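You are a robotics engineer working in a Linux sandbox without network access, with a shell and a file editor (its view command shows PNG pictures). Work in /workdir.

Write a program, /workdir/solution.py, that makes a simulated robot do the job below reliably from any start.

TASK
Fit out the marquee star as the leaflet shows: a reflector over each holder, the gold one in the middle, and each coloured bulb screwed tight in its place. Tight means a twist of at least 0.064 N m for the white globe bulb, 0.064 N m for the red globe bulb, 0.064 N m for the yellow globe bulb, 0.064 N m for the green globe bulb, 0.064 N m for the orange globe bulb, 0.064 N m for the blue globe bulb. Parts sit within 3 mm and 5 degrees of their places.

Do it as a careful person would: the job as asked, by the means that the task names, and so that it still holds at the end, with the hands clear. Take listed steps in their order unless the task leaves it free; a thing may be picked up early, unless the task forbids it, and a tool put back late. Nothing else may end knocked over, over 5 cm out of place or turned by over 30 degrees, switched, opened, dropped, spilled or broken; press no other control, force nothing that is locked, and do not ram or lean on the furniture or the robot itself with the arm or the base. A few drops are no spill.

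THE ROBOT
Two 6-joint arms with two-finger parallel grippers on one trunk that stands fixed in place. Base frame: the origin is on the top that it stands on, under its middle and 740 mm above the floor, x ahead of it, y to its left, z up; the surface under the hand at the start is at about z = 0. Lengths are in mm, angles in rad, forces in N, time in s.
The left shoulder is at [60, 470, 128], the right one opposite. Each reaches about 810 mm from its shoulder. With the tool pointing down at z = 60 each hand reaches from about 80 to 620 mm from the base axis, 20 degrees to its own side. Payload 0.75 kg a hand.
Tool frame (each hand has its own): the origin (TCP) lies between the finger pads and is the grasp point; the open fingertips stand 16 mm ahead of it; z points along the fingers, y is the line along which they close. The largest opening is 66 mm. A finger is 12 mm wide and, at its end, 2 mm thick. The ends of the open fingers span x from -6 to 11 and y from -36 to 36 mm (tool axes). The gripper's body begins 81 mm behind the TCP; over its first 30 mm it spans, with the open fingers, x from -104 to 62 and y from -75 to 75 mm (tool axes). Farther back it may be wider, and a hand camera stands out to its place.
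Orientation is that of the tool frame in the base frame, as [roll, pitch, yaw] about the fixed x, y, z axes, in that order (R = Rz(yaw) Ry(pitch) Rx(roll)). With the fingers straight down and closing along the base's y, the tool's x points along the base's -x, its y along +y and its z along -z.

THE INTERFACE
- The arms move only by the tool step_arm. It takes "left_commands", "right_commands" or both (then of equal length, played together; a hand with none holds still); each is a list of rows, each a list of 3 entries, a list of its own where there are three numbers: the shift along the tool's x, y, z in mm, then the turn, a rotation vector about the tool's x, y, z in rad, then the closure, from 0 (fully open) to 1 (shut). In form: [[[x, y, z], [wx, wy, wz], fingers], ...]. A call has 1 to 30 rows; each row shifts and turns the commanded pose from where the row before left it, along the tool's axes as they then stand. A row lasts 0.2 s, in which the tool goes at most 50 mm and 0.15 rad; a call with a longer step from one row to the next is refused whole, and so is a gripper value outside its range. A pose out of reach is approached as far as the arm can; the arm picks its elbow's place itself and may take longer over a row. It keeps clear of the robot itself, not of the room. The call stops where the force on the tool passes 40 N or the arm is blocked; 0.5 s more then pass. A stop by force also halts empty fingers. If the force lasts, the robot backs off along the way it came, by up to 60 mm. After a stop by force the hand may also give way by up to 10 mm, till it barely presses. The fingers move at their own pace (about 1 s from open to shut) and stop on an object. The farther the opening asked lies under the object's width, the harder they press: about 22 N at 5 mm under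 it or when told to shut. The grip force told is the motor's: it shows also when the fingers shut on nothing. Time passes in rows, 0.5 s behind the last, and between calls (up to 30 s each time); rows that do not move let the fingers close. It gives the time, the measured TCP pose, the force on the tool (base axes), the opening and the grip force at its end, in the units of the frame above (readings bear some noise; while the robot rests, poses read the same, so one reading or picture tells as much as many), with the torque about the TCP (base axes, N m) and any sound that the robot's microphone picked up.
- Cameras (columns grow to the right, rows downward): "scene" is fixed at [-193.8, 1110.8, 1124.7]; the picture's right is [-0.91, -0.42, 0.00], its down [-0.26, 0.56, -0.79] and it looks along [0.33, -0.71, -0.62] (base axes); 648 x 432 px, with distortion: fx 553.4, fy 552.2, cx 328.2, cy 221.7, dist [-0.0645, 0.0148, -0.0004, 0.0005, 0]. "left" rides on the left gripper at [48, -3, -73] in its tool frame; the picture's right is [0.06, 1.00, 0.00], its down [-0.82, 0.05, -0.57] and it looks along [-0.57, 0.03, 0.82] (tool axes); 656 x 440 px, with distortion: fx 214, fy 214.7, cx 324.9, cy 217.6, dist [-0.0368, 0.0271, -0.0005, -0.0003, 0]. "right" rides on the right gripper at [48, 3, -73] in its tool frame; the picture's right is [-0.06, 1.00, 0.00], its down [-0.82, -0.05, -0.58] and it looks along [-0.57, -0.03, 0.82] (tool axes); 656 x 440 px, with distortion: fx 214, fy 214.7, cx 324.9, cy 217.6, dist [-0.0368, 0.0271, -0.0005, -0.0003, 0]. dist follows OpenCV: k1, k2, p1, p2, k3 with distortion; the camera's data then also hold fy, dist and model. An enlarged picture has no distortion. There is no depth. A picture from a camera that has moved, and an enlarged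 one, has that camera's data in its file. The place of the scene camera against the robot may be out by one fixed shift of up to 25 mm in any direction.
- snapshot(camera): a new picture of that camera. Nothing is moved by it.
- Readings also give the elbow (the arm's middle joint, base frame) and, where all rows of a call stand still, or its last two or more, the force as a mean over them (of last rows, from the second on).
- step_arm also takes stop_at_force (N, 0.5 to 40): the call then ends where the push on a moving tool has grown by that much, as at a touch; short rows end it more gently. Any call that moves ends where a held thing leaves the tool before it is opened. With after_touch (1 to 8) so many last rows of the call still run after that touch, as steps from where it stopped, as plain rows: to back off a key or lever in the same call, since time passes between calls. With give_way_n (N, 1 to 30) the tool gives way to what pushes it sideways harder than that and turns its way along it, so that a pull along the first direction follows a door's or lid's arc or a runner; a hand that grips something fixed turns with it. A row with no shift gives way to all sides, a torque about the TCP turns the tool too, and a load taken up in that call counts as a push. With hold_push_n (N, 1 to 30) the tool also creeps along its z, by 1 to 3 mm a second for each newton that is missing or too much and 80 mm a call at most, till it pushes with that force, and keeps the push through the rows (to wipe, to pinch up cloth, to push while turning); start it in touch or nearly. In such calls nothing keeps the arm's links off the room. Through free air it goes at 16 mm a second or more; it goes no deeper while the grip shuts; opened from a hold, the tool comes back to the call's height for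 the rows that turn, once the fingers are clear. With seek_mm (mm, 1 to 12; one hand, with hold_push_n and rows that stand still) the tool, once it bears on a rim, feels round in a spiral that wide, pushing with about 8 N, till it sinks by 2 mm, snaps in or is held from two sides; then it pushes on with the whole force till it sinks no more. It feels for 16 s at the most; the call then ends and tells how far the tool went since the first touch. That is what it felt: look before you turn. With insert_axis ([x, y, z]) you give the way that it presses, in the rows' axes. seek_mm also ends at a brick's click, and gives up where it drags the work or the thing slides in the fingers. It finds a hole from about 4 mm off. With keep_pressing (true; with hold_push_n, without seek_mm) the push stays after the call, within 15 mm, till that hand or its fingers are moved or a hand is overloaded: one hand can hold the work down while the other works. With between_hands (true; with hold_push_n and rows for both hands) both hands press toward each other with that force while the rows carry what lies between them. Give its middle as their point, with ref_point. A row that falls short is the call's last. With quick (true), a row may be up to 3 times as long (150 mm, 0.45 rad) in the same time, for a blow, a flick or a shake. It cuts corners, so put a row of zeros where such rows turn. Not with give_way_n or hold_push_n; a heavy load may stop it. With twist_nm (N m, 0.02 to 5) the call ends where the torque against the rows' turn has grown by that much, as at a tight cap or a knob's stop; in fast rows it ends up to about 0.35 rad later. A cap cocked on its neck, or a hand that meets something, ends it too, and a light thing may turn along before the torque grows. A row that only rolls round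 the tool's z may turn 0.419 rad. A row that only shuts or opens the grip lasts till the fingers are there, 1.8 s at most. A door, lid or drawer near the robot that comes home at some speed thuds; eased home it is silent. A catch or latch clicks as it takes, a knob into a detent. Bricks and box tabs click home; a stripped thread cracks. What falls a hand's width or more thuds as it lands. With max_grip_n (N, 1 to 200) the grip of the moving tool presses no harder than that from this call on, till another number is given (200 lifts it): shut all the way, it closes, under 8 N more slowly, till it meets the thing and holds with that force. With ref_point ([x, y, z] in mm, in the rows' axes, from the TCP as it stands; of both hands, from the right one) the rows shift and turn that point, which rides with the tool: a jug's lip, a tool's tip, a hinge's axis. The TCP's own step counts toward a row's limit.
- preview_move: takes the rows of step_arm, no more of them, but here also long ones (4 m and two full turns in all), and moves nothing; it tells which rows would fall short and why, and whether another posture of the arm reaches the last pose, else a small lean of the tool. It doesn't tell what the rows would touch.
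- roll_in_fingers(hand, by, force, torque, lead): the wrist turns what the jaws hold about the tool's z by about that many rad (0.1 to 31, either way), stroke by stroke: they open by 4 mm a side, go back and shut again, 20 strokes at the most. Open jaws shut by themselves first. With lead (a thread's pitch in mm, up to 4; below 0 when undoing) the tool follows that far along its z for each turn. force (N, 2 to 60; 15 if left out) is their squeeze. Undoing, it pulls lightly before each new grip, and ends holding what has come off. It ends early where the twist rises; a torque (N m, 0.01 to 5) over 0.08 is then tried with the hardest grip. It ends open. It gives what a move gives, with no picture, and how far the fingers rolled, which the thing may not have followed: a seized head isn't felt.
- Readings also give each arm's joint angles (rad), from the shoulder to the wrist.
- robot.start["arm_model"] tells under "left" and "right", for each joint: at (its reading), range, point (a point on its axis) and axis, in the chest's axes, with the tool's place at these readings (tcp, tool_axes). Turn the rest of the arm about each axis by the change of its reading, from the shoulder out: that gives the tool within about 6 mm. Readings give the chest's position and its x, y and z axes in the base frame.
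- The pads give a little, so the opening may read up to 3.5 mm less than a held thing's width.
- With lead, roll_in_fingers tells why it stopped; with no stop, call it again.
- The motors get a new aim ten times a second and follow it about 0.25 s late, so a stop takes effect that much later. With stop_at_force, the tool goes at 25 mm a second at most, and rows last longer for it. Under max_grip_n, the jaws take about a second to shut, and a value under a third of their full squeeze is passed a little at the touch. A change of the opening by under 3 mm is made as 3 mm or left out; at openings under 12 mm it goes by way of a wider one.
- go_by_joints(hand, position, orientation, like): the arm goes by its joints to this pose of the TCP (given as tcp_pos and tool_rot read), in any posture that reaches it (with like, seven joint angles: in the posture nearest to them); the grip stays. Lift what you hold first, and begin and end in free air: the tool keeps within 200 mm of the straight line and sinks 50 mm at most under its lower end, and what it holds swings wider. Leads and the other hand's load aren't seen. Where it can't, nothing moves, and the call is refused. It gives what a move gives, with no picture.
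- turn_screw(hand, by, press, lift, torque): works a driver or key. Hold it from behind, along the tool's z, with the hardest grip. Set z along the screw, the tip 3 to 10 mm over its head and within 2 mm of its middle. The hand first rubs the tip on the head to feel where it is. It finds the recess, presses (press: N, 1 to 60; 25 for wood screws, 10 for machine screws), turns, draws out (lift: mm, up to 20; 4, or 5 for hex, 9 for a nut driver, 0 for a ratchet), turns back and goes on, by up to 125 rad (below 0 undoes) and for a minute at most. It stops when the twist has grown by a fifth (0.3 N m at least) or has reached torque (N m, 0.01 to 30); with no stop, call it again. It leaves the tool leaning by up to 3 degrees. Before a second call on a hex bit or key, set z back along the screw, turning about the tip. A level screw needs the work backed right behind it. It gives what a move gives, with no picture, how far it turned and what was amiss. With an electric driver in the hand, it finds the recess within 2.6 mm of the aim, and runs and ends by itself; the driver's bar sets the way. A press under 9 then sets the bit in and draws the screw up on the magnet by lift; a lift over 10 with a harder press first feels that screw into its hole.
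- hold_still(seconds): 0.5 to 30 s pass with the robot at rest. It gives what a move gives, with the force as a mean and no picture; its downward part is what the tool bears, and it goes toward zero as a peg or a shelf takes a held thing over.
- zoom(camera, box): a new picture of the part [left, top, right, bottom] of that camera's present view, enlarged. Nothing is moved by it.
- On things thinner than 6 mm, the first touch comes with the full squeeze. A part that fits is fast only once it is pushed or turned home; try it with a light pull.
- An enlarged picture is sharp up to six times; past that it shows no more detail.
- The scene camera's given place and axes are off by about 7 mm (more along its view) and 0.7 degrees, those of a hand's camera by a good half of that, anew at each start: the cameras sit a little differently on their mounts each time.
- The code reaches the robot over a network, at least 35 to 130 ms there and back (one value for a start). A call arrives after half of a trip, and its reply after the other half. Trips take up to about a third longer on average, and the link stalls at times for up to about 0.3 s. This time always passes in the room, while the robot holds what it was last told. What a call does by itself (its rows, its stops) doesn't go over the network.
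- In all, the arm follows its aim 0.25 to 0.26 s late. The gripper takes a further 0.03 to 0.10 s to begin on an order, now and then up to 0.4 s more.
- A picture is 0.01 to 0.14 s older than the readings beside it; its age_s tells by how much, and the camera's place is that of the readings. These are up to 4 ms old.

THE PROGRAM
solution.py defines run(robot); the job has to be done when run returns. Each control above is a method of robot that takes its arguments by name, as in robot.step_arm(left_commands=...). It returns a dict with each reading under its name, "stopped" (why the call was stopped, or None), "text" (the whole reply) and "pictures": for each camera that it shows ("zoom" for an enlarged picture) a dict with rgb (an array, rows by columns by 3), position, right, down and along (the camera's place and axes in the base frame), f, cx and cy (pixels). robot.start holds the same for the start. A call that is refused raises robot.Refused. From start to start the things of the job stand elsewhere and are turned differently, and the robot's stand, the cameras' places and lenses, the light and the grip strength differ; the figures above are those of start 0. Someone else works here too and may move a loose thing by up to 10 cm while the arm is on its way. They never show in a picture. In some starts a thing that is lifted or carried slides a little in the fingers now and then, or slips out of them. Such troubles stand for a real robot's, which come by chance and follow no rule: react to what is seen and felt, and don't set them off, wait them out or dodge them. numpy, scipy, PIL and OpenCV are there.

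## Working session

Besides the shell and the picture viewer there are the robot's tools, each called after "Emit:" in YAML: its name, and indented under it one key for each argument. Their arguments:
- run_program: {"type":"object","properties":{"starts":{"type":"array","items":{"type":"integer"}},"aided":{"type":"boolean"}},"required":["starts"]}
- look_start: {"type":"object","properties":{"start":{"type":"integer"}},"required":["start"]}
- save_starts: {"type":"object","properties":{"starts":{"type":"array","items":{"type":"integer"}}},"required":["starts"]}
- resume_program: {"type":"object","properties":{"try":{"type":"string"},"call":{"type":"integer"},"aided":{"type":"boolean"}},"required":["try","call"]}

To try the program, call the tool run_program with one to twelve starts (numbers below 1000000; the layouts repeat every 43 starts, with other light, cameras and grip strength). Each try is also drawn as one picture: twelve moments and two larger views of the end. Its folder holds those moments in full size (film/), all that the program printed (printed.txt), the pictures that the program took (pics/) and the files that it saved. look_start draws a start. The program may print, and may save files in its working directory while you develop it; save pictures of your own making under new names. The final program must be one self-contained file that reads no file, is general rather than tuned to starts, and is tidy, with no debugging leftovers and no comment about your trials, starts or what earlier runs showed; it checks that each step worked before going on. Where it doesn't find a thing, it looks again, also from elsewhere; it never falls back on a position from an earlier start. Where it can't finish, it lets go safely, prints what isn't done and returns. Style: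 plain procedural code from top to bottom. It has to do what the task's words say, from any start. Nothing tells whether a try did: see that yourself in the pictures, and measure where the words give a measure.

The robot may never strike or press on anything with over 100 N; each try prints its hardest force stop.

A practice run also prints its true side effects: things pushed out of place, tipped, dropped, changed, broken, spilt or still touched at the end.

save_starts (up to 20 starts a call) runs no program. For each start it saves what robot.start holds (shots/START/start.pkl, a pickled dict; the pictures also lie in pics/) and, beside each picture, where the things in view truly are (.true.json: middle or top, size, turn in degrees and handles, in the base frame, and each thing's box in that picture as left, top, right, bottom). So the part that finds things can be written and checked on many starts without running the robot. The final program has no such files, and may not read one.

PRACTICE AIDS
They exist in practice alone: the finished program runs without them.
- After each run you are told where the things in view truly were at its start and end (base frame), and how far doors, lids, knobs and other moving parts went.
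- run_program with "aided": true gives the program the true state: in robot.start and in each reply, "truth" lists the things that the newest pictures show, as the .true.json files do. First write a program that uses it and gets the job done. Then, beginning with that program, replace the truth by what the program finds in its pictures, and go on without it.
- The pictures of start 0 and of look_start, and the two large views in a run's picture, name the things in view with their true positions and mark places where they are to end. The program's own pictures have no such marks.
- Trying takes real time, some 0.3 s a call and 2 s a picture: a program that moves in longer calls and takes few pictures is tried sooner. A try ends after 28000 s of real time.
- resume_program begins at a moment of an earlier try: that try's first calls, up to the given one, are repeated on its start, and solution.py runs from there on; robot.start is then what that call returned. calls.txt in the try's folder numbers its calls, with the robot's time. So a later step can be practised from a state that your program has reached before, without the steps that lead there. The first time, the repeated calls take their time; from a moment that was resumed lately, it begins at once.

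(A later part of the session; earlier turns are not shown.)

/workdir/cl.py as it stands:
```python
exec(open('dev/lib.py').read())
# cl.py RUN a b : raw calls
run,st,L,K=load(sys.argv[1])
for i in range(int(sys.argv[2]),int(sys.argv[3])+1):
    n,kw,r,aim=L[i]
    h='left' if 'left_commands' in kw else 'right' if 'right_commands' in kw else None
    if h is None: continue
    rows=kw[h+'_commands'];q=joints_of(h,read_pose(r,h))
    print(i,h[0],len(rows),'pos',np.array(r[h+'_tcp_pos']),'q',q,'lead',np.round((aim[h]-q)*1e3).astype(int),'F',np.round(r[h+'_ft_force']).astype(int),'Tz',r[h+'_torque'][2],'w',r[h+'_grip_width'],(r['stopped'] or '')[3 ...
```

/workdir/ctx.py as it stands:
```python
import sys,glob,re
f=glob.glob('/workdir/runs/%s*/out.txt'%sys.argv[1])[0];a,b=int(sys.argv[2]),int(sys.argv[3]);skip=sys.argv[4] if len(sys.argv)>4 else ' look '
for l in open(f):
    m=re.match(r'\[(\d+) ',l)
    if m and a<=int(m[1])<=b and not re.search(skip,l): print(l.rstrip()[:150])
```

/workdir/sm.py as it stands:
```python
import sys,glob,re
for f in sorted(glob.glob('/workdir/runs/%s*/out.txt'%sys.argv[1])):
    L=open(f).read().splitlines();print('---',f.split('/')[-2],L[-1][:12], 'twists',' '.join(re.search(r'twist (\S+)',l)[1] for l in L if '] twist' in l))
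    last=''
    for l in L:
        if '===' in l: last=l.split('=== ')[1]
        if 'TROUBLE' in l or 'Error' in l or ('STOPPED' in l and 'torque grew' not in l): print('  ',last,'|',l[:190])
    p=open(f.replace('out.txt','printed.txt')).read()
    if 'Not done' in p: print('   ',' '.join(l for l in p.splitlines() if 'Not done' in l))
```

Emit:
run_program:
  starts: [44,2,3,7,8,9,10,11,12,13,15,18]

```text
start 44: the program ran to its end; ended at 1204 s after 1098 calls; force stops 0; side effects: none; picture: runs/028_start44/film.png
truly, at the start (base frame, mm): gold reflector middle [374.0, 273.0, 20.0], turned -90.0 degrees; silver reflector middle [469.0, 273.0, 20.0], turned -90.0 degrees; silver reflector middle [307.0, 157.0, 20.0], turned -177.0 degrees; silver reflector middle [374.0, 168.0, 20.0], turned -90.0 degrees; silver reflector middle [469.0, 168.0, 20.0], turned -90.0 degrees; silver reflector middle [279.0, 273.0, 20.0], turned -90.0 degrees; white globe bulb middle [245.0, -454.0, 20.0], turned -23.0 degrees; red globe bulb middle [374.0, -262.0, 42.0], turned -90.0 degrees; yellow globe bulb middle [489.0, -481.0, 17.0], turned 65.0 degrees; green globe bulb middle [445.0, -215.0, 31.0], turned 90.0 degrees; orange globe bulb middle [279.0, -262.0, 42.0], turned -90.0 degrees; blue globe bulb middle [401.0, -462.0, 20.0], turned -38.0 degrees; marquee star middle [376.0, -47.0, 32.0], turned -90.0 degrees; black project board middle [374.0, -47.0, 13.0], turned -90.0 degrees; marquee star leaflet middle [644.0, -47.0, 133.0], turned -90.0 degrees
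truly, at the end (base frame, mm): gold reflector middle [353.0, -46.0, 45.0], turned -42.0 degrees; silver reflector middle [379.0, 32.0, 45.0], turned -80.0 degrees; silver reflector middle [435.0, -46.0, 45.0], turned -67.0 degrees; silver reflector middle [377.0, -124.0, 45.0], turned 3.0 degrees; silver reflector middle [287.0, 3.0, 45.0], turned 168.0 degrees; silver reflector middle [286.0, -93.0, 45.0], turned 3.0 degrees; white globe bulb middle [353.0, -46.0, 68.0], turned -98.0 degrees; red globe bulb middle [435.0, -46.0, 68.0], turned -114.0 degrees; yellow globe bulb middle [379.0, 32.0, 68.0], turned 160.0 degrees; orange globe bulb middle [286.0, -93.0, 68.0], turned -67.0 degrees; blue globe bulb middle [378.0, -124.0, 68.0], turned -73.0 degrees; blue t-shirt middle [353.0, 484.0, 46.0], its own corners (two of the hem, then the upper outer ends) [[311.0, 386.0, 2.0], [329.0, 418.0, 1.0], [392.0, 387.0, 30.0], [379.0, 388.0, 4.0]], the middle of its top edge [374.0, 543.0, 79.0], 12% lying open; black project board middle [374.0, -47.0, 13.0], turned -90.0 degrees; marquee star middle [377.0, -46.0, 32.0], turned -90.0 degrees

start 2: the program ran to its end; ended at 1199 s after 1043 calls; force stops 0; side effects: none; picture: runs/028_start2/film.png
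truly, at the start (base frame, mm): gold reflector middle [374.0, 273.0, 20.0], turned -90.0 degrees; silver reflector middle [469.0, 273.0, 20.0], turned -90.0 degrees; silver reflector middle [279.0, 168.0, 20.0], turned -90.0 degrees; silver reflector middle [374.0, 168.0, 20.0], turned -90.0 degrees; silver reflector middle [469.0, 168.0, 20.0], turned -90.0 degrees; silver reflector middle [204.0, 250.0, 15.0], turned 142.0 degrees; white globe bulb middle [378.0, -310.0, 31.0], turned 61.0 degrees; red globe bulb middle [374.0, -262.0, 42.0], turned -90.0 degrees; yellow globe bulb middle [525.0, -354.0, 30.0], turned -30.0 degrees; green globe bulb middle [469.0, -262.0, 42.0], turned -90.0 degrees; orange globe bulb middle [279.0, -262.0, 42.0], turned -90.0 degrees; blue globe bulb middle [308.0, -453.0, 20.0], turned 179.0 degrees; marquee star middle [376.0, -47.0, 32.0], turned -90.0 degrees; black project board middle [374.0, -47.0, 13.0], turned -90.0 degrees; marquee star leaflet middle [649.0, -18.0, 133.0], turned -89.0 degrees; blue t-shirt middle [353.0, 484.0, 46.0], its own corners (two of the hem, then the upper outer ends) [[311.0, 386.0, 2.0], [329.0, 418.0, 1.0], [392.0, 387.0, 30.0], [379.0, 388.0, 4.0]], the middle of its top edge [374.0, 543.0, 79.0], 12% lying open
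truly, at the end (base frame, mm): gold reflector middle [352.0, -46.0, 45.0], turned -30.0 degrees; silver reflector middle [434.0, -46.0, 45.0], turned 153.0 degrees; silver reflector middle [286.0, 2.0, 45.0], turned -94.0 degrees; silver reflector middle [286.0, -95.0, 45.0], turned 18.0 degrees; silver reflector middle [377.0, 32.0, 45.0], turned -66.0 degrees; silver reflector middle [378.0, -124.0, 45.0], turned -116.0 degrees; white globe bulb middle [352.0, -46.0, 68.0], turned -102.0 degrees; red globe bulb middle [434.0, -46.0, 68.0], turned -54.0 degrees; yellow globe bulb middle [378.0, 32.0, 68.0], turned 180.0 degrees; green globe bulb middle [286.0, 2.0, 68.0], turned -91.0 degrees; orange globe bulb middle [286.0, -94.0, 68.0], turned -90.0 degrees; blue globe bulb middle [378.0, -124.0, 68.0], turned -108.0 degrees; blue t-shirt middle [353.0, 484.0, 46.0], its own corners (two of the hem, then the upper outer ends) [[311.0, 386.0, 2.0], [329.0, 418.0, 1.0], [392.0, 387.0, 30.0], [379.0, 388.0, 4.0]], the middle of its top edge [374.0, 543.0, 79.0], 12% lying open; black project board middle [374.0, -47.0, 13.0], turned -90.0 degrees; marquee star middle [376.0, -46.0, 32.0], turned -90.0 degrees

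start 3: the program ran to its end; ended at 1014 s after 927 calls; force stops 0; side effects: none; picture: runs/028_start3/film.png
truly, at the start (base frame, mm): gold reflector middle [374.0, 273.0, 20.0], turned -90.0 degrees; silver reflector middle [543.0, 288.0, 16.0], turned 15.0 degrees; silver reflector middle [279.0, 168.0, 20.0], turned -90.0 degrees; silver reflector middle [374.0, 168.0, 20.0], turned -90.0 degrees; silver reflector middle [469.0, 168.0, 20.0], turned -90.0 degrees; silver reflector middle [279.0, 273.0, 20.0], turned -90.0 degrees; white globe bulb middle [357.0, -323.0, 31.0], turned 132.0 degrees; red globe bulb middle [374.0, -262.0, 42.0], turned -90.0 degrees; yellow globe bulb middle [496.0, -565.0, 16.0], turned -146.0 degrees; green globe bulb middle [469.0, -262.0, 42.0], turned -90.0 degrees; orange globe bulb middle [279.0, -262.0, 42.0], turned -90.0 degrees; blue globe bulb middle [396.0, -447.0, 20.0], turned -79.0 degrees; marquee star middle [376.0, -47.0, 32.0], turned -90.0 degrees; black project board middle [374.0, -47.0, 13.0], turned -90.0 degrees; marquee star leaflet middle [644.0, -47.0, 133.0], turned -90.0 degrees; blue t-shirt middle [353.0, 485.0, 46.0], its own corners (two of the hem, then the upper outer ends) [[310.0, 386.0, 2.0], [328.0, 418.0, 1.0], [392.0, 388.0, 30.0], [378.0, 389.0, 4.0]], the middle of its top edge [374.0, 543.0, 79.0], 12% lying open
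truly, at the end (base frame, mm): gold reflector middle [351.0, -47.0, 45.0], turned -99.0 degrees; silver reflector middle [376.0, -124.0, 45.0], turned -47.0 degrees; silver reflector middle [284.0, -94.0, 45.0], turned -65.0 degrees; silver reflector middle [433.0, -47.0, 45.0], turned 116.0 degrees; silver reflector middle [376.0, 32.0, 45.0], turned 173.0 degrees; silver reflector middle [284.0, 2.0, 45.0], turned -102.0 degrees; white globe bulb middle [351.0, -47.0, 68.0], turned 170.0 degrees; red globe bulb middle [433.0, -47.0, 68.0], turned -6.0 degrees; yellow globe bulb middle [376.0, 31.0, 68.0], turned -108.0 degrees; green globe bulb middle [285.0, 2.0, 68.0], turned -42.0 degrees; orange globe bulb middle [284.0, -95.0, 68.0], turned -65.0 degrees; blue globe bulb middle [376.0, -125.0, 68.0], turned -106.0 degrees; blue t-shirt middle [353.0, 485.0, 46.0], its own corners (two of the hem, then the upper outer ends) [[310.0, 386.0, 2.0], [328.0, 418.0, 1.0], [392.0, 388.0, 30.0], [378.0, 389.0, 4.0]], the middle of its top edge [374.0, 543.0, 79.0], 12% lying open; black project board middle [374.0, -46.0, 13.0], turned -90.0 degrees; marquee star middle [375.0, -47.0, 32.0], turned -90.0 degrees

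start 7: the program ran to its end; ended at 1235 s after 1044 calls; force stops 0; side effects: none; picture: runs/028_start7/film.png
truly, at the start (base frame, mm): gold reflector middle [539.0, 325.0, 15.0], turned -177.0 degrees; silver reflector middle [469.0, 273.0, 20.0], turned -90.0 degrees; silver reflector middle [204.0, 256.0, 15.0], turned 173.0 degrees; silver reflector middle [347.0, 156.0, 20.0], turned 176.0 degrees; silver reflector middle [469.0, 168.0, 20.0], turned -90.0 degrees; silver reflector middle [279.0, 273.0, 20.0], turned -90.0 degrees; white globe bulb middle [374.0, -367.0, 42.0], turned -90.0 degrees; red globe bulb middle [374.0, -262.0, 42.0], turned -90.0 degrees; green globe bulb middle [469.0, -262.0, 42.0], turned -90.0 degrees; orange globe bulb middle [279.0, -262.0, 42.0], turned -90.0 degrees; blue globe bulb middle [324.0, -453.0, 20.0], turned -75.0 degrees; marquee star middle [376.0, -47.0, 32.0], turned -90.0 degrees; black project board middle [374.0, -47.0, 13.0], turned -90.0 degrees; marquee star leaflet middle [644.0, -47.0, 133.0], turned -90.0 degrees; blue t-shirt middle [353.0, 485.0, 46.0], its own corners (two of the hem, then the upper outer ends) [[310.0, 386.0, 2.0], [328.0, 418.0, 1.0], [392.0, 388.0, 30.0], [378.0, 389.0, 4.0]], the middle of its top edge [374.0, 543.0, 79.0], 12% lying open
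truly, at the end (base frame, mm): gold reflector middle [352.0, -46.0, 45.0], turned 103.0 degrees; silver reflector middle [434.0, -46.0, 45.0], turned 140.0 degrees; silver reflector middle [378.0, -124.0, 45.0], turned -66.0 degrees; silver reflector middle [287.0, -95.0, 45.0], turned 36.0 degrees; silver reflector middle [378.0, 32.0, 45.0], turned -101.0 degrees; silver reflector middle [286.0, 2.0, 45.0], turned -101.0 degrees; white globe bulb middle [352.0, -46.0, 68.0], turned -28.0 degrees; red globe bulb middle [434.0, -46.0, 68.0], turned -7.0 degrees; yellow globe bulb middle [378.0, 32.0, 68.0], turned -152.0 degrees; green globe bulb middle [286.0, 2.0, 68.0], turned -67.0 degrees; orange globe bulb middle [286.0, -94.0, 68.0], turned -85.0 degrees; blue globe bulb middle [378.0, -124.0, 68.0], turned -86.0 degrees; blue t-shirt middle [353.0, 485.0, 46.0], its own corners (two of the hem, then the upper outer ends) [[310.0, 386.0, 2.0], [328.0, 418.0, 1.0], [392.0, 388.0, 30.0], [378.0, 389.0, 4.0]], the middle of its top edge [374.0, 543.0, 79.0], 12% lying open; black project board middle [374.0, -46.0, 13.0], turned -90.0 degrees; marquee star middle [377.0, -46.0, 32.0], turned -90.0 degrees

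start 8: the program ran to its end; ended at 1203 s after 1029 calls; force stops 0; side effects: none; picture: runs/028_start8/film.png
truly, at the start (base frame, mm): gold reflector middle [374.0, 273.0, 20.0], turned -90.0 degrees; silver reflector middle [469.0, 273.0, 20.0], turned -90.0 degrees; silver reflector middle [279.0, 168.0, 20.0], turned -90.0 degrees; silver reflector middle [355.0, 146.0, 20.0], turned 1.0 degrees; silver reflector middle [469.0, 168.0, 20.0], turned -90.0 degrees; silver reflector middle [279.0, 273.0, 20.0], turned -90.0 degrees; white globe bulb middle [407.0, -445.0, 20.0], turned -149.0 degrees; red globe bulb middle [374.0, -262.0, 42.0], turned -90.0 degrees; yellow globe bulb middle [500.0, -413.0, 28.0], turned -110.0 degrees; green globe bulb middle [469.0, -262.0, 42.0], turned -90.0 degrees; orange globe bulb middle [279.0, -262.0, 42.0], turned -90.0 degrees; blue globe bulb middle [306.0, -452.0, 20.0], turned 90.0 degrees; marquee star middle [376.0, -47.0, 32.0], turned -90.0 degrees; black project board middle [374.0, -47.0, 13.0], turned -90.0 degrees; marquee star leaflet middle [644.0, -47.0, 133.0], turned -90.0 degrees; blue t-shirt middle [353.0, 485.0, 46.0], its own corners (two of the hem, then the upper outer ends) [[310.0, 386.0, 2.0], [328.0, 418.0, 1.0], [392.0, 388.0, 30.0], [378.0, 389.0, 4.0]], the middle of its top edge [374.0, 543.0, 79.0], 12% lying open
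truly, at the end (base frame, mm): gold reflector middle [351.0, -46.0, 45.0], turned -80.0 degrees; silver reflector middle [285.0, 3.0, 45.0], turned 0.0 degrees; silver reflector middle [434.0, -47.0, 45.0], turned 125.0 degrees; silver reflector middle [376.0, -125.0, 45.0], turned 108.0 degrees; silver reflector middle [377.0, 32.0, 45.0], turned -57.0 degrees; silver reflector middle [285.0, -94.0, 45.0], turned -45.0 degrees; white globe bulb middle [352.0, -46.0, 68.0], turned -38.0 degrees; red globe bulb middle [433.0, -47.0, 68.0], turned -43.0 degrees; yellow globe bulb middle [378.0, 32.0, 68.0], turned -6.0 degrees; green globe bulb middle [286.0, 3.0, 68.0], turned -43.0 degrees; orange globe bulb middle [285.0, -93.0, 68.0], turned -66.0 degrees; blue globe bulb middle [376.0, -124.0, 68.0], turned -156.0 degrees; blue t-shirt middle [353.0, 485.0, 46.0], its own corners (two of the hem, then the upper outer ends) [[310.0, 386.0, 2.0], [328.0, 418.0, 1.0], [392.0, 388.0, 30.0], [378.0, 389.0, 4.0]], the middle of its top edge [374.0, 543.0, 79.0], 12% lying open; black project board middle [374.0, -46.0, 13.0], turned -90.0 degrees; marquee star middle [376.0, -46.0, 32.0], turned -91.0 degrees

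start 9: the program ran to its end; ended at 1083 s after 961 calls; force stops 0; side effects: none; picture: runs/028_start9/film.png
truly, at the start (base frame, mm): gold reflector middle [374.0, 273.0, 20.0], turned -90.0 degrees; silver reflector middle [545.0, 233.0, 15.0], turned -92.0 degrees; silver reflector middle [202.0, 250.0, 15.0], turned 69.0 degrees; silver reflector middle [401.0, 140.0, 20.0], turned 101.0 degrees; silver reflector middle [469.0, 168.0, 20.0], turned -90.0 degrees; silver reflector middle [279.0, 273.0, 20.0], turned -90.0 degrees; white globe bulb middle [216.0, -477.0, 20.0], turned -150.0 degrees; red globe bulb middle [374.0, -262.0, 42.0], turned -90.0 degrees; yellow globe bulb middle [511.0, -405.0, 31.0], turned 69.0 degrees; green globe bulb middle [469.0, -262.0, 42.0], turned -90.0 degrees; orange globe bulb middle [279.0, -262.0, 42.0], turned -90.0 degrees; blue globe bulb middle [279.0, -367.0, 42.0], turned -90.0 degrees; marquee star middle [376.0, -47.0, 32.0], turned -90.0 degrees; black project board middle [374.0, -47.0, 13.0], turned -90.0 degrees; marquee star leaflet middle [648.0, -61.0, 133.0], turned -91.0 degrees; blue t-shirt middle [353.0, 484.0, 46.0], its own corners (two of the hem, then the upper outer ends) [[311.0, 386.0, 2.0], [329.0, 418.0, 1.0], [392.0, 387.0, 30.0], [379.0, 388.0, 4.0]], the middle of its top edge [374.0, 543.0, 79.0], 12% lying open
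truly, at the end (base frame, mm): gold reflector middle [351.0, -46.0, 45.0], turned -80.0 degrees; silver reflector middle [285.0, 1.0, 45.0], turned -176.0 degrees; silver reflector middle [377.0, -124.0, 45.0], turned -173.0 degrees; silver reflector middle [433.0, -46.0, 45.0], turned -176.0 degrees; silver reflector middle [286.0, -95.0, 45.0], turned -103.0 degrees; silver reflector middle [377.0, 31.0, 45.0], turned -115.0 degrees; white globe bulb middle [352.0, -47.0, 68.0], turned 162.0 degrees; red globe bulb middle [434.0, -46.0, 68.0], turned -53.0 degrees; yellow globe bulb middle [377.0, 32.0, 68.0], turned -42.0 degrees; green globe bulb middle [285.0, 1.0, 68.0], turned -92.0 degrees; orange globe bulb middle [285.0, -95.0, 68.0], turned -89.0 degrees; blue globe bulb middle [377.0, -124.0, 68.0], turned -53.0 degrees; blue t-shirt middle [353.0, 484.0, 46.0], its own corners (two of the hem, then the upper outer ends) [[311.0, 386.0, 2.0], [329.0, 418.0, 1.0], [392.0, 387.0, 30.0], [379.0, 388.0, 4.0]], the middle of its top edge [374.0, 543.0, 79.0], 12% lying open; black project board middle [374.0, -47.0, 13.0], turned -90.0 degrees; marquee star middle [376.0, -46.0, 32.0], turned -90.0 degrees

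start 10: the program ran to its end; ended at 1227 s after 1030 calls; force stops 0; side effects: none; picture: runs/028_start10/film.png
truly, at the start (base frame, mm): gold reflector middle [374.0, 273.0, 20.0], turned -90.0 degrees; silver reflector middle [469.0, 273.0, 20.0], turned -90.0 degrees; silver reflector middle [279.0, 168.0, 20.0], turned -90.0 degrees; silver reflector middle [374.0, 168.0, 20.0], turned -90.0 degrees; silver reflector middle [469.0, 168.0, 20.0], turned -90.0 degrees; silver reflector middle [279.0, 273.0, 20.0], turned -90.0 degrees; white globe bulb middle [389.0, -305.0, 31.0], turned 63.0 degrees; red globe bulb middle [354.0, -208.0, 31.0], turned 120.0 degrees; yellow globe bulb middle [500.0, -401.0, 30.0], turned 111.0 degrees; green globe bulb middle [447.0, -196.0, 35.0], turned 109.0 degrees; orange globe bulb middle [279.0, -262.0, 42.0], turned -90.0 degrees; blue globe bulb middle [409.0, -447.0, 20.0], turned -73.0 degrees; marquee star middle [376.0, -47.0, 32.0], turned -90.0 degrees; black project board middle [374.0, -47.0, 13.0], turned -90.0 degrees; marquee star leaflet middle [644.0, -47.0, 133.0], turned -90.0 degrees; blue t-shirt middle [353.0, 484.0, 46.0], its own corners (two of the hem, then the upper outer ends) [[311.0, 386.0, 2.0], [329.0, 418.0, 1.0], [392.0, 387.0, 30.0], [379.0, 388.0, 4.0]], the middle of its top edge [374.0, 543.0, 79.0], 12% lying open
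truly, at the end (base frame, mm): gold reflector middle [352.0, -47.0, 45.0], turned -77.0 degrees; silver reflector middle [434.0, -47.0, 45.0], turned -1.0 degrees; silver reflector middle [286.0, 2.0, 45.0], turned -149.0 degrees; silver reflector middle [378.0, -124.0, 45.0], turned 3.0 degrees; silver reflector middle [287.0, -94.0, 45.0], turned -90.0 degrees; silver reflector middle [377.0, 31.0, 45.0], turned -90.0 degrees; white globe bulb middle [352.0, -46.0, 68.0], turned 4.0 degrees; red globe bulb middle [434.0, -46.0, 68.0], turned -78.0 degrees; yellow globe bulb middle [378.0, 32.0, 68.0], turned -133.0 degrees; green globe bulb middle [286.0, 2.0, 68.0], turned -161.0 degrees; orange globe bulb middle [286.0, -95.0, 68.0], turned -65.0 degrees; blue globe bulb middle [378.0, -124.0, 68.0], turned -87.0 degrees; blue t-shirt middle [353.0, 484.0, 46.0], its own corners (two of the hem, then the upper outer ends) [[311.0, 386.0, 2.0], [329.0, 418.0, 1.0], [392.0, 387.0, 30.0], [379.0, 388.0, 4.0]], the middle of its top edge [374.0, 543.0, 79.0], 12% lying open; black project board middle [374.0, -47.0, 13.0], turned -90.0 degrees; marquee star middle [376.0, -46.0, 32.0], turned -90.0 degrees

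start 11: the program ran to its end; ended at 411 s after 267 calls; force stops 0; side effects: none; picture: runs/028_start11/film.png
truly, at the start (base frame, mm): gold reflector middle [374.0, 273.0, 20.0], turned -90.0 degrees; silver reflector middle [469.0, 273.0, 20.0], turned -90.0 degrees; silver reflector middle [279.0, 168.0, 20.0], turned -90.0 degrees; silver reflector middle [394.0, 148.0, 20.0], turned -48.0 degrees; silver reflector middle [469.0, 168.0, 20.0], turned -90.0 degrees; silver reflector middle [279.0, 273.0, 20.0], turned -90.0 degrees; white globe bulb middle [381.0, -439.0, 20.0], turned 160.0 degrees; red globe bulb middle [374.0, -262.0, 42.0], turned -90.0 degrees; yellow globe bulb middle [591.0, -366.0, 24.0], turned 62.0 degrees; green globe bulb middle [524.0, -250.0, 30.0], turned -14.0 degrees; orange globe bulb middle [279.0, -262.0, 42.0], turned -90.0 degrees; blue globe bulb middle [279.0, -367.0, 42.0], turned -90.0 degrees; marquee star middle [376.0, -47.0, 32.0], turned -90.0 degrees; black project board middle [374.0, -47.0, 13.0], turned -90.0 degrees; marquee star leaflet middle [648.0, -58.0, 133.0], turned -90.0 degrees; blue t-shirt middle [353.0, 485.0, 46.0], its own corners (two of the hem, then the upper outer ends) [[310.0, 386.0, 2.0], [328.0, 418.0, 1.0], [392.0, 388.0, 30.0], [378.0, 389.0, 4.0]], the middle of its top edge [374.0, 543.0, 79.0], 12% lying open
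truly, at the end (base frame, mm): gold reflector middle [352.0, -46.0, 45.0], turned -4.0 degrees; silver reflector middle [378.0, -125.0, 45.0], turned 125.0 degrees; silver reflector middle [286.0, -96.0, 45.0], turned 125.0 degrees; silver reflector middle [377.0, 32.0, 45.0], turned -118.0 degrees; silver reflector middle [434.0, -46.0, 45.0], turned -74.0 degrees; silver reflector middle [279.0, 273.0, 20.0], turned -90.0 degrees; white globe bulb middle [381.0, -439.0, 20.0], turned 160.0 degrees; red globe bulb middle [374.0, -262.0, 42.0], turned -90.0 degrees; yellow globe bulb middle [591.0, -366.0, 24.0], turned 62.0 degrees; green globe bulb middle [524.0, -250.0, 30.0], turned -14.0 degrees; orange globe bulb middle [279.0, -262.0, 42.0], turned -90.0 degrees; blue globe bulb middle [279.0, -367.0, 42.0], turned -90.0 degrees; blue t-shirt middle [353.0, 485.0, 46.0], its own corners (two of the hem, then the upper outer ends) [[310.0, 386.0, 2.0], [328.0, 418.0, 1.0], [392.0, 388.0, 30.0], [378.0, 389.0, 4.0]], the middle of its top edge [374.0, 543.0, 79.0], 12% lying open; black project board middle [374.0, -47.0, 13.0], turned -90.0 degrees; marquee star middle [376.0, -47.0, 32.0], turned -90.0 degrees
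Not done: the white bulb.
Not done: the red bulb.
Not done: the yellow bulb.
Not done: the reflector for the green bulb.
Not done: the green bulb.
Not done: the orange bulb.
Not done: the blue bulb.

start 12: the program ran to its end; ended at 1142 s after 1004 calls; force stops 0; side effects: none; picture: runs/028_start12/film.png
truly, at the start (base frame, mm): gold reflector middle [374.0, 273.0, 20.0], turned -90.0 degrees; silver reflector middle [469.0, 273.0, 20.0], turned -90.0 degrees; silver reflector middle [204.0, 269.0, 15.0], turned -49.0 degrees; silver reflector middle [374.0, 168.0, 20.0], turned -90.0 degrees; silver reflector middle [469.0, 168.0, 20.0], turned -90.0 degrees; silver reflector middle [279.0, 273.0, 20.0], turned -90.0 degrees; white globe bulb middle [436.0, -442.0, 20.0], turned 65.0 degrees; red globe bulb middle [374.0, -262.0, 42.0], turned -90.0 degrees; yellow globe bulb middle [518.0, -378.0, 31.0], turned -178.0 degrees; green globe bulb middle [469.0, -262.0, 42.0], turned -90.0 degrees; orange globe bulb middle [311.0, -215.0, 30.0], turned 70.0 degrees; blue globe bulb middle [296.0, -461.0, 20.0], turned -35.0 degrees; marquee star middle [376.0, -47.0, 32.0], turned -90.0 degrees; black project board middle [374.0, -47.0, 13.0], turned -90.0 degrees; marquee star leaflet middle [644.0, -47.0, 133.0], turned -90.0 degrees
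truly, at the end (base frame, mm): gold reflector middle [352.0, -46.0, 45.0], turned -18.0 degrees; silver reflector middle [286.0, -95.0, 45.0], turned 94.0 degrees; silver reflector middle [378.0, -125.0, 45.0], turned 64.0 degrees; silver reflector middle [434.0, -46.0, 45.0], turned 19.0 degrees; silver reflector middle [285.0, 2.0, 45.0], turned -54.0 degrees; silver reflector middle [377.0, 31.0, 45.0], turned -148.0 degrees; white globe bulb middle [352.0, -47.0, 68.0], turned -120.0 degrees; red globe bulb middle [434.0, -46.0, 68.0], turned -102.0 degrees; yellow globe bulb middle [377.0, 31.0, 68.0], turned -91.0 degrees; green globe bulb middle [285.0, 1.0, 68.0], turned -90.0 degrees; orange globe bulb middle [286.0, -95.0, 68.0], turned 137.0 degrees; blue globe bulb middle [378.0, -125.0, 68.0], turned -83.0 degrees; blue t-shirt middle [353.0, 485.0, 46.0], its own corners (two of the hem, then the upper outer ends) [[310.0, 386.0, 2.0], [328.0, 418.0, 1.0], [392.0, 388.0, 30.0], [378.0, 389.0, 4.0]], the middle of its top edge [374.0, 543.0, 79.0], 12% lying open; black project board middle [374.0, -47.0, 13.0], turned -90.0 degrees; marquee star middle [376.0, -47.0, 32.0], turned -90.0 degrees

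start 13: the program ran to its end; ended at 546 s after 381 calls; force stops 2, the hardest at 40 N; side effects: none; picture: runs/028_start13/film.png
truly, at the start (base frame, mm): gold reflector middle [374.0, 273.0, 20.0], turned -90.0 degrees; silver reflector middle [544.0, 286.0, 15.0], turned 150.0 degrees; silver reflector middle [279.0, 168.0, 20.0], turned -90.0 degrees; silver reflector middle [374.0, 168.0, 20.0], turned -90.0 degrees; silver reflector middle [469.0, 168.0, 20.0], turned -90.0 degrees; silver reflector middle [279.0, 273.0, 20.0], turned -90.0 degrees; white globe bulb middle [407.0, -447.0, 20.0], turned -121.0 degrees; red globe bulb middle [374.0, -262.0, 42.0], turned -90.0 degrees; yellow globe bulb middle [511.0, -333.0, 30.0], turned -150.0 degrees; green globe bulb middle [469.0, -262.0, 42.0], turned -90.0 degrees; orange globe bulb middle [309.0, -221.0, 30.0], turned 95.0 degrees; blue globe bulb middle [275.0, -449.0, 20.0], turned -109.0 degrees; marquee star middle [376.0, -47.0, 32.0], turned -90.0 degrees; black project board middle [374.0, -47.0, 13.0], turned -90.0 degrees; marquee star leaflet middle [644.0, -47.0, 133.0], turned -90.0 degrees; blue t-shirt middle [353.0, 484.0, 46.0], its own corners (two of the hem, then the upper outer ends) [[311.0, 386.0, 2.0], [329.0, 418.0, 1.0], [392.0, 387.0, 30.0], [379.0, 388.0, 4.0]], the middle of its top edge [374.0, 543.0, 79.0], 12% lying open
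truly, at the end (base frame, mm): gold reflector middle [374.0, 273.0, 20.0], turned -90.0 degrees; silver reflector middle [544.0, 286.0, 15.0], turned 150.0 degrees; silver reflector middle [279.0, 168.0, 20.0], turned -90.0 degrees; silver reflector middle [374.0, 168.0, 20.0], turned -90.0 degrees; silver reflector middle [469.0, 168.0, 20.0], turned -90.0 degrees; silver reflector middle [279.0, 273.0, 20.0], turned -90.0 degrees; white globe bulb middle [407.0, -447.0, 20.0], turned -121.0 degrees; red globe bulb middle [374.0, -262.0, 42.0], turned -90.0 degrees; yellow globe bulb middle [511.0, -333.0, 30.0], turned -150.0 degrees; green globe bulb middle [469.0, -262.0, 42.0], turned -90.0 degrees; orange globe bulb middle [309.0, -221.0, 30.0], turned 95.0 degrees; blue globe bulb middle [275.0, -449.0, 20.0], turned -109.0 degrees; blue t-shirt middle [353.0, 484.0, 46.0], its own corners (two of the hem, then the upper outer ends) [[311.0, 386.0, 2.0], [329.0, 418.0, 1.0], [392.0, 387.0, 30.0], [379.0, 388.0, 4.0]], the middle of its top edge [374.0, 543.0, 79.0], 12% lying open; black project board middle [374.0, -47.0, 13.0], turned -90.0 degrees; marquee star middle [376.0, -47.0, 32.0], turned -90.0 degrees; marquee star leaflet middle [654.0, -259.0, 133.0], turned -90.0 degrees
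Not done: the reflector for the white bulb.
Not done: the white bulb.
Not done: the reflector for the red bulb.
Not done: the red bulb.
Not done: the reflector for the yellow bulb.
Not done: the yellow bulb.
Not done: the reflector for the green bulb.
Not done: the green bulb.
Not done: the reflector for the orange bulb.
Not done: the orange bulb.
Not done: the reflector for the blue bulb.
Not done: the blue bulb.

start 15: the program ran to its end; ended at 1399 s after 1095 calls; force stops 0; side effects: none; picture: runs/028_start15/film.png
truly, at the start (base frame, mm): gold reflector middle [545.0, 246.0, 15.0], turned -21.0 degrees; silver reflector middle [469.0, 273.0, 20.0], turned -90.0 degrees; silver reflector middle [306.0, 144.0, 20.0], turned -10.0 degrees; silver reflector middle [374.0, 168.0, 20.0], turned -90.0 degrees; silver reflector middle [469.0, 168.0, 20.0], turned -90.0 degrees; silver reflector middle [203.0, 305.0, 15.0], turned 64.0 degrees; white globe bulb middle [374.0, -367.0, 42.0], turned -90.0 degrees; red globe bulb middle [374.0, -262.0, 42.0], turned -90.0 degrees; yellow globe bulb middle [511.0, -395.0, 31.0], turned -37.0 degrees; green globe bulb middle [469.0, -262.0, 42.0], turned -90.0 degrees; orange globe bulb middle [279.0, -262.0, 42.0], turned -90.0 degrees; blue globe bulb middle [288.0, -463.0, 20.0], turned 32.0 degrees; marquee star middle [376.0, -47.0, 32.0], turned -90.0 degrees; black project board middle [374.0, -47.0, 13.0], turned -90.0 degrees; marquee star leaflet middle [644.0, -47.0, 133.0], turned -90.0 degrees; blue t-shirt middle [353.0, 484.0, 46.0], its own corners (two of the hem, then the upper outer ends) [[311.0, 386.0, 2.0], [329.0, 418.0, 1.0], [392.0, 387.0, 30.0], [379.0, 388.0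, 4.0]], the middle of its top edge [374.0, 543.0, 79.0], 12% lying open
truly, at the end (base frame, mm): gold reflector middle [352.0, -47.0, 45.0], turned -55.0 degrees; silver reflector middle [287.0, -96.0, 45.0], turned -43.0 degrees; silver reflector middle [287.0, 0.0, 45.0], turned -58.0 degrees; silver reflector middle [436.0, -47.0, 45.0], turned 17.0 degrees; silver reflector middle [378.0, 31.0, 45.0], turned -81.0 degrees; silver reflector middle [379.0, -124.0, 45.0], turned -177.0 degrees; white globe bulb middle [353.0, -47.0, 68.0], turned -65.0 degrees; red globe bulb middle [435.0, -47.0, 68.0], turned -41.0 degrees; yellow globe bulb middle [378.0, 31.0, 68.0], turned -160.0 degrees; green globe bulb middle [286.0, 0.0, 68.0], turned -41.0 degrees; orange globe bulb middle [287.0, -96.0, 68.0], turned -66.0 degrees; blue globe bulb middle [379.0, -125.0, 68.0], turned 8.0 degrees; blue t-shirt middle [353.0, 484.0, 46.0], its own corners (two of the hem, then the upper outer ends) [[311.0, 386.0, 2.0], [329.0, 418.0, 1.0], [392.0, 387.0, 30.0], [379.0, 388.0, 4.0]], the middle of its top edge [374.0, 543.0, 79.0], 12% lying open; black project board middle [375.0, -47.0, 13.0], turned -90.0 degrees; marquee star middle [377.0, -47.0, 32.0], turned -90.0 degrees

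start 18: the program ran to its end; ended at 1100 s after 968 calls; force stops 0; side effects: none; picture: runs/028_start18/film.png
truly, at the start (base frame, mm): gold reflector middle [374.0, 273.0, 20.0], turned -90.0 degrees; silver reflector middle [469.0, 273.0, 20.0], turned -90.0 degrees; silver reflector middle [279.0, 168.0, 20.0], turned -90.0 degrees; silver reflector middle [374.0, 168.0, 20.0], turned -90.0 degrees; silver reflector middle [440.0, 152.0, 20.0], turned -86.0 degrees; silver reflector middle [279.0, 273.0, 20.0], turned -90.0 degrees; white globe bulb middle [290.0, -451.0, 20.0], turned 127.0 degrees; red globe bulb middle [374.0, -262.0, 42.0], turned -90.0 degrees; yellow globe bulb middle [518.0, -363.0, 31.0], turned 9.0 degrees; green globe bulb middle [469.0, -262.0, 42.0], turned -90.0 degrees; orange globe bulb middle [279.0, -262.0, 42.0], turned -90.0 degrees; blue globe bulb middle [366.0, -451.0, 20.0], turned 82.0 degrees; marquee star middle [376.0, -47.0, 32.0], turned -90.0 degrees; black project board middle [374.0, -47.0, 13.0], turned -90.0 degrees; marquee star leaflet middle [644.0, -47.0, 133.0], turned -90.0 degrees
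truly, at the end (base frame, mm): gold reflector middle [352.0, -47.0, 45.0], turned -44.0 degrees; silver reflector middle [286.0, -95.0, 45.0], turned -55.0 degrees; silver reflector middle [377.0, 31.0, 45.0], turned 151.0 degrees; silver reflector middle [378.0, -124.0, 45.0], turned 17.0 degrees; silver reflector middle [286.0, 1.0, 45.0], turned -124.0 degrees; silver reflector middle [433.0, -47.0, 45.0], turned 151.0 degrees; white globe bulb middle [352.0, -47.0, 68.0], turned -76.0 degrees; red globe bulb middle [434.0, -47.0, 68.0], turned -55.0 degrees; yellow globe bulb middle [378.0, 31.0, 68.0], turned -92.0 degrees; green globe bulb middle [286.0, 1.0, 68.0], turned -30.0 degrees; orange globe bulb middle [286.0, -95.0, 68.0], turned -67.0 degrees; blue globe bulb middle [378.0, -125.0, 68.0], turned 171.0 degrees; blue t-shirt middle [353.0, 484.0, 46.0], its own corners (two of the hem, then the upper outer ends) [[311.0, 386.0, 2.0], [329.0, 418.0, 1.0], [392.0, 387.0, 30.0], [379.0, 388.0, 4.0]], the middle of its top edge [374.0, 543.0, 79.0], 12% lying open; black project board middle [374.0, -47.0, 13.0], turned -90.0 degrees; marquee star middle [376.0, -47.0, 32.0], turned -90.0 degrees
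```

```bash
cd /workdir && python3 sm.py 028
```

```text
--- 028_start10 [1029 1224]  twists 0.33 0.19 0.36 0.36 0.22 0.27
   fit_bulb 2 | [594 695] TROUBLE fit_bulb the fingers did not close on the part
--- 028_start11 [266 406] == twists 
   fit_reflector 0 | [39 67] TROUBLE fit_reflector the part is no longer where it was
   fit_reflector 3 | [195 251] TROUBLE fit_reflector the part is no longer where it was
   fit_reflector 3 | [218 301] TROUBLE fit_reflector the part is no longer where it was
   fit_reflector 3 | [241 351] TROUBLE fit_reflector the part is no longer where it was
   fit_reflector 3 | [264 401] TROUBLE fit_reflector the part is no longer where it was
    Not done: the white bulb. Not done: the red bulb. Not done: the yellow bulb. Not done: the reflector for the green bulb. Not done: the green bulb. Not done: the orange bulb. Not done: the blue bulb.
--- 028_start12 [1003 1140]  twists 0.31 0.30 0.21 0.17 0.21 0.31
--- 028_start13 [379 542] == twists 
   fit_reflector 0 | [30 39] STOPPED step_arm stopped in row 7 (right hand): the force on the tool passed its limit at 40 N (the readings are from after the stop); the commanded pose is now the measured one
   fit_reflector 0 | [30 41] TROUBLE fit_reflector stopped in row 7 (right hand): the force on the tool passed its limit at 40 N (the readings are from after the stop); the commanded pose is now the measured one
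   fit_reflector 0 | [46 62] STOPPED step_arm stopped in row 7 (right hand): the arm was blocked (hand on something outside); the commanded pose is now the measured one
   fit_reflector 0 | [46 64] TROUBLE fit_reflector stopped in row 7 (right hand): the arm was blocked (hand on something outside); the commanded pose is now the measured one
   fit_reflector 5 | [62 84] STOPPED step_arm stopped in row 7 (right hand): the arm was blocked (hand on something outside); the commanded pose is now the measured one
   fit_reflector 5 | [62 86] TROUBLE fit_reflector stopped in row 7 (right hand): the arm was blocked (hand on something outside); the commanded pose is now the measured one
   fit_reflector 5 | [78 106] STOPPED step_arm stopped in row 7 (right hand): the arm was blocked (hand on something outside); the commanded pose is now the measured one
   fit_reflector 5 | [78 109] TROUBLE fit_reflector stopped in row 7 (right hand): the arm was blocked (hand on something outside); the commanded pose is now the measured one
   fit_reflector 1 | [92 128] STOPPED step_arm stopped in row 7 (right hand): the arm was blocked (hand on something outside); the commanded pose is now the measured one
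   fit_reflector 1 | [92 130] TROUBLE fit_reflector stopped in row 7 (right hand): the arm was blocked (hand on something outside); the commanded pose is now the measured one
   fit_reflector 1 | [108 150] STOPPED step_arm stopped in row 7 (right hand): the arm was blocked (hand on something outside); the commanded pose is now the measured one
   fit_reflector 1 | [108 152] TROUBLE fit_reflector stopped in row 7 (right hand): the arm was blocked (hand on something outside); the commanded pose is now the measured one
   fit_reflector 4 | [122 171] STOPPED step_arm stopped in row 7 (right hand): the arm was blocked (hand on something outside); the commanded pose is now the measured one
   fit_reflector 4 | [122 173] TROUBLE fit_reflector stopped in row 7 (right hand): the arm was blocked (hand on something outside); the commanded pose is now the measured one
   fit_reflector 4 | [140 194] STOPPED step_arm stopped in row 7 (right hand): the force on the tool passed its limit at 40 N (the readings are from after the stop); the commanded pose is now the measured one
   fit_reflector 4 | [140 196] TROUBLE fit_reflector stopped in row 7 (right hand): the force on the tool passed its limit at 40 N (the readings are from after the stop); the commanded pose is now the measured o
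   fit_reflector 2 | [154 215] STOPPED step_arm stopped in row 7 (right hand): the arm was blocked (hand on something outside); the commanded pose is now the measured one
   fit_reflector 2 | [154 218] TROUBLE fit_reflector stopped in row 7 (right hand): the arm was blocked (hand on something outside); the commanded pose is now the measured one
   fit_reflector 2 | [170 237] STOPPED step_arm stopped in row 7 (right hand): the arm was blocked (hand on something outside); the commanded pose is now the measured one
   fit_reflector 2 | [170 240] TROUBLE fit_reflector stopped in row 7 (right hand): the arm was blocked (hand on something outside); the commanded pose is now the measured one
   fit_reflector 3 | [184 258] STOPPED step_arm stopped in row 7 (right hand): the arm was blocked (hand on something outside); the commanded pose is now the measured one
   fit_reflector 3 | [184 261] TROUBLE fit_reflector stopped in row 7 (right hand): the arm was blocked (hand on something outside); the commanded pose is now the measured one
   fit_reflector 3 | [200 281] STOPPED step_arm stopped in row 7 (right hand): the arm was blocked (hand on something outside); the commanded pose is now the measured one
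   fit_reflector 3 | [200 283] TROUBLE fit_reflector stopped in row 7 (right hand): the arm was blocked (hand on something outside); the commanded pose is now the measured one
   fit_reflector 0 | [214 302] STOPPED step_arm stopped in row 7 (right hand): the arm was blocked (hand on something outside); the commanded pose is now the measured one
   fit_reflector 0 | [214 304] TROUBLE fit_reflector stopped in row 7 (right hand): the arm was blocked (hand on something outside); the commanded pose is now the measured one
   fit_reflector 0 | [230 325] STOPPED step_arm stopped in row 7 (right hand): the arm was blocked (hand on something outside); the commanded pose is now the measured one
   fit_reflector 0 | [230 327] TROUBLE fit_reflector stopped in row 7 (right hand): the arm was blocked (hand on something outside); the commanded pose is now the measured one
   fit_reflector 5 | [244 345] STOPPED step_arm stopped in row 7 (right hand): the arm was blocked (hand on something outside); the commanded pose is now the measured one
   fit_reflector 5 | [244 348] TROUBLE fit_reflector stopped in row 7 (right hand): the arm was blocked (hand on something outside); the commanded pose is now the measured one
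   fit_reflector 5 | [260 368] STOPPED step_arm stopped in row 7 (right hand): the arm was blocked (hand on something outside); the commanded pose is now the measured one
   fit_reflector 5 | [260 370] TROUBLE fit_reflector stopped in row 7 (right hand): the arm was blocked (hand on something outside); the commanded pose is now the measured one
   fit_reflector 1 | [274 388] STOPPED step_arm stopped in row 7 (right hand): the arm was blocked (hand on something outside); the commanded pose is now the measured one
   fit_reflector 1 | [274 390] TROUBLE fit_reflector stopped in row 7 (right hand): the arm was blocked (hand on something outside); the commanded pose is now the measured one
   fit_reflector 1 | [290 411] STOPPED step_arm stopped in row 7 (right hand): the arm was blocked (hand on something outside); the commanded pose is now the measured one
   fit_reflector 1 | [290 413] TROUBLE fit_reflector stopped in row 7 (right hand): the arm was blocked (hand on something outside); the commanded pose is now the measured one
   fit_reflector 4 | [304 432] STOPPED step_arm stopped in row 7 (right hand): the arm was blocked (hand on something outside); the commanded pose is now the measured one
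   fit_reflector 4 | [304 434] TROUBLE fit_reflector stopped in row 7 (right hand): the arm was blocked (hand on something outside); the commanded pose is now the measured one
   fit_reflector 4 | [318 453] STOPPED step_arm stopped in row 7 (right hand): the arm was blocked (hand on something outside); the commanded pose is now the measured one
   fit_reflector 4 | [318 455] TROUBLE fit_reflector stopped in row 7 (right hand): the arm was blocked (hand on something outside); the commanded pose is now the measured one
   fit_reflector 2 | [334 475] STOPPED step_arm stopped in row 7 (right hand): the arm was blocked (hand on something outside); the commanded pose is now the measured one
   fit_reflector 2 | [334 477] TROUBLE fit_reflector stopped in row 7 (right hand): the arm was blocked (hand on something outside); the commanded pose is now the measured one
   fit_reflector 2 | [348 496] STOPPED step_arm stopped in row 7 (right hand): the arm was blocked (hand on something outside); the commanded pose is now the measured one
   fit_reflector 2 | [348 498] TROUBLE fit_reflector stopped in row 7 (right hand): the arm was blocked (hand on something outside); the commanded pose is now the measured one
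   fit_reflector 3 | [364 518] STOPPED step_arm stopped in row 7 (right hand): the arm was blocked (hand on something outside); the commanded pose is now the measured one
   fit_reflector 3 | [364 520] TROUBLE fit_reflector stopped in row 7 (right hand): the arm was blocked (hand on something outside); the commanded pose is now the measured one
   fit_reflector 3 | [378 538] STOPPED step_arm stopped in row 7 (right hand): the arm was blocked (hand on something outside); the commanded pose is now the measured one
   fit_reflector 3 | [378 541] TROUBLE fit_reflector stopped in row 7 (right hand): the arm was blocked (hand on something outside); the commanded pose is now the measured one
    Not done: the reflector for the white bulb. Not done: the white bulb. Not done: the reflector for the red bulb. Not done: the red bulb. Not done: the reflector for the yellow bulb. Not done: the yellow bulb. Not done: the reflector for the green bulb. Not done: the green bulb. Not done: the reflector for the orange bulb. Not done: the orange bulb. Not done: the reflector for the blue bulb. Not done: the blue bulb.
--- 028_start15 [1094 1396]  twists 0.25 0.41 0.20 0.48 0.42 0.18
   fit_bulb 5 | [839 1023] TROUBLE fit_bulb the bulb does not stand in its holder
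   fit_bulb 5 | [856 1056] TROUBLE fit_bulb the part is no longer where it was
   fit_bulb 5 | [990 1272] TROUBLE fit_bulb the bulb could not be taken by a grip that fits it
--- 028_start18 [967 1097] = twists 0.27 0.18 0.23 0.24 0.36 0.19
--- 028_start2 [1042 1196]  twists 0.18 0.22 0.20 0.26 0.34 0.27
   fit_reflector 2 | [159 189] TROUBLE fit_reflector the part is no longer where it was
   fit_bulb 2 | [763 862] TROUBLE fit_bulb the part could not be lined up with its holder
--- 028_start3 [926 1011] = twists 0.21 0.32 0.26 0.33 0.27 0.28
--- 028_start44 [1097 1202]  twists 0.30 0.23 0.31 0.17 0.29 0.30
   fit_bulb 3 | [616 668] TROUBLE fit_bulb the fingers did not close on the part
--- 028_start7 [1043 1232]  twists 0.25 0.35 0.22 0.24 0.23 0.21
   fit_reflector 3 | [226 254] TROUBLE fit_reflector the part is no longer where it was
   fit_bulb 2 | [804 956] TROUBLE fit_bulb the bulb could not be taken by a grip that fits it
--- 028_start8 [1028 1202]  twists 0.20 0.20 0.22 0.33 0.17 0.30
   fit_reflector 4 | [155 186] STOPPED step_arm stopped in row 8 (left hand): the held thing left the tool; the commanded pose is now the measured one
   fit_reflector 4 | [155 189] TROUBLE fit_reflector stopped in row 8 (left hand): the held thing left the tool; the commanded pose is now the measured one
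--- 028_start9 [960 1083] = twists 0.23 0.27 0.23 0.25 0.23 0.35
```

```bash
cd /workdir && python3 ctx.py 028_start13 0 50 'xxx' && python3 cl.py 028_start13 20 33
```

```text
[2 2] === get_bearings
[18 25] === fit_reflector 0
[20 28] look left 19 [31 34  0  0  0  0  0 55  0  0  0  0]
[22 30] look left 21 [19 28  3 10  0  0  0 94  0  0  0  0]
[25 36] look right 24 [  9  16   0   0   0   0   1  94   1  91   1 102]
[27 37] look right 26 [ 0  0  0  0  0  0  0 54  0 65  2 89]
[29 39] look right 28 [ 0  0  0  0  0  0  0 23  0 40  0 34]
[30 39] STOPPED step_arm stopped in row 7 (right hand): the force on the tool passed its limit at 40 N (the readings are from after the stop); the com
[30 41] TROUBLE fit_reflector stopped in row 7 (right hand): the force on the tool passed its limit at 40 N (the readings are from after the stop); th
[30 41] CHECKPOINT 30 after call 30
[30 41] === fit_reflector 0
[33 49] arrived off [-24.43   1.25   2.23  32.23 -11.77 -36.4 ]
[36 50] look left 35 [30 31  0  0  0  0  0 55  0  0  0  0]
[38 52] look left 37 [19 29  6 13  0  0  1 93  0  0  0  0]
[41 58] look right 40 [  8  15   0   0   0   0   0  94   1  91   0 102]
[43 60] look right 42 [ 0  0  0  0  0  0  0 53  0 65  1 85]
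[45 62] look right 44 [ 0  0  0  0  0  0  0 23  0 39  0 34]
[46 62] STOPPED step_arm stopped in row 7 (right hand): the arm was blocked (hand on something outside); the commanded pose is now the measured one
[46 64] TROUBLE fit_reflector stopped in row 7 (right hand): the arm was blocked (hand on something outside); the commanded pose is now the measured o
[46 64] CHECKPOINT 46 after call 46
[46 64] === fit_reflector 5
[49 72] arrived off [-27.94  -5.5   -2.43  34.92  -2.45 -41.6 ]
20 l 5 pos [ 69.5 241.2 190.4] q [-1.55 -0.24  1.93  0.02  1.44  0.01] lead [-155  -24  186   13 -684 -171] F [ 0  3 -3] Tz 0.0 w 66.0 
22 l 10 pos [273.  344.2 228.3] q [-0.56 -0.28  1.84  0.04  1.42 -0.05] lead [-989   45   72  -10   22   61] F [ 0  0 -3] Tz -0.02 w 66.0 
23 r 10 pos [ 540.1 -287.2  174.5] q [ 0.35  0.51  1.16  0.03  1.14 -1.22] lead [ 166 -812  676   -1  322 1211] F [-7 -2 -2] Tz 0.01 w 66.0 
25 r 4 pos [ 573.7 -173.8  163. ] q [ 0.51  0.7   0.95  0.04  0.98 -1.06] lead [-168 -186  180    0  159 -168] F [-8 -3 -2] Tz 0.0 w 66.0 
27 r 4 pos [598.3 -61.6 142.3] q [ 0.65  0.89  0.79  0.02  0.68 -0.92] lead [-127 -200  137   14  296 -137] F [-9 -7 -2] Tz 0.0 w 66.0 
29 r 7 pos [ 642.3 -101.1  167.8] q [ 0.55  0.95  0.61  0.05  0.8  -1.19] lead [  95  -55  161  -24 -128  265] F [4 2 6] Tz -0.08 w 66.0  the force on the tool passed its limit 
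31 r 15 pos [ 263.7 -348.3  222.5] q [ 0.52 -0.29  1.86  0.03  1.44 -0.01] lead [   38  1209 -1257    26  -649 -1179] F [3 2 2] Tz -0.01 w 66.0 
32 l 13 pos [ 28.  162.3 169.6] q [-1.67 -0.27  2.11  0.    0.76 -0.11] lead [1127  -34 -282   31  651   66] F [ 1 -1  1] Tz -0.02 w 66.0 
```

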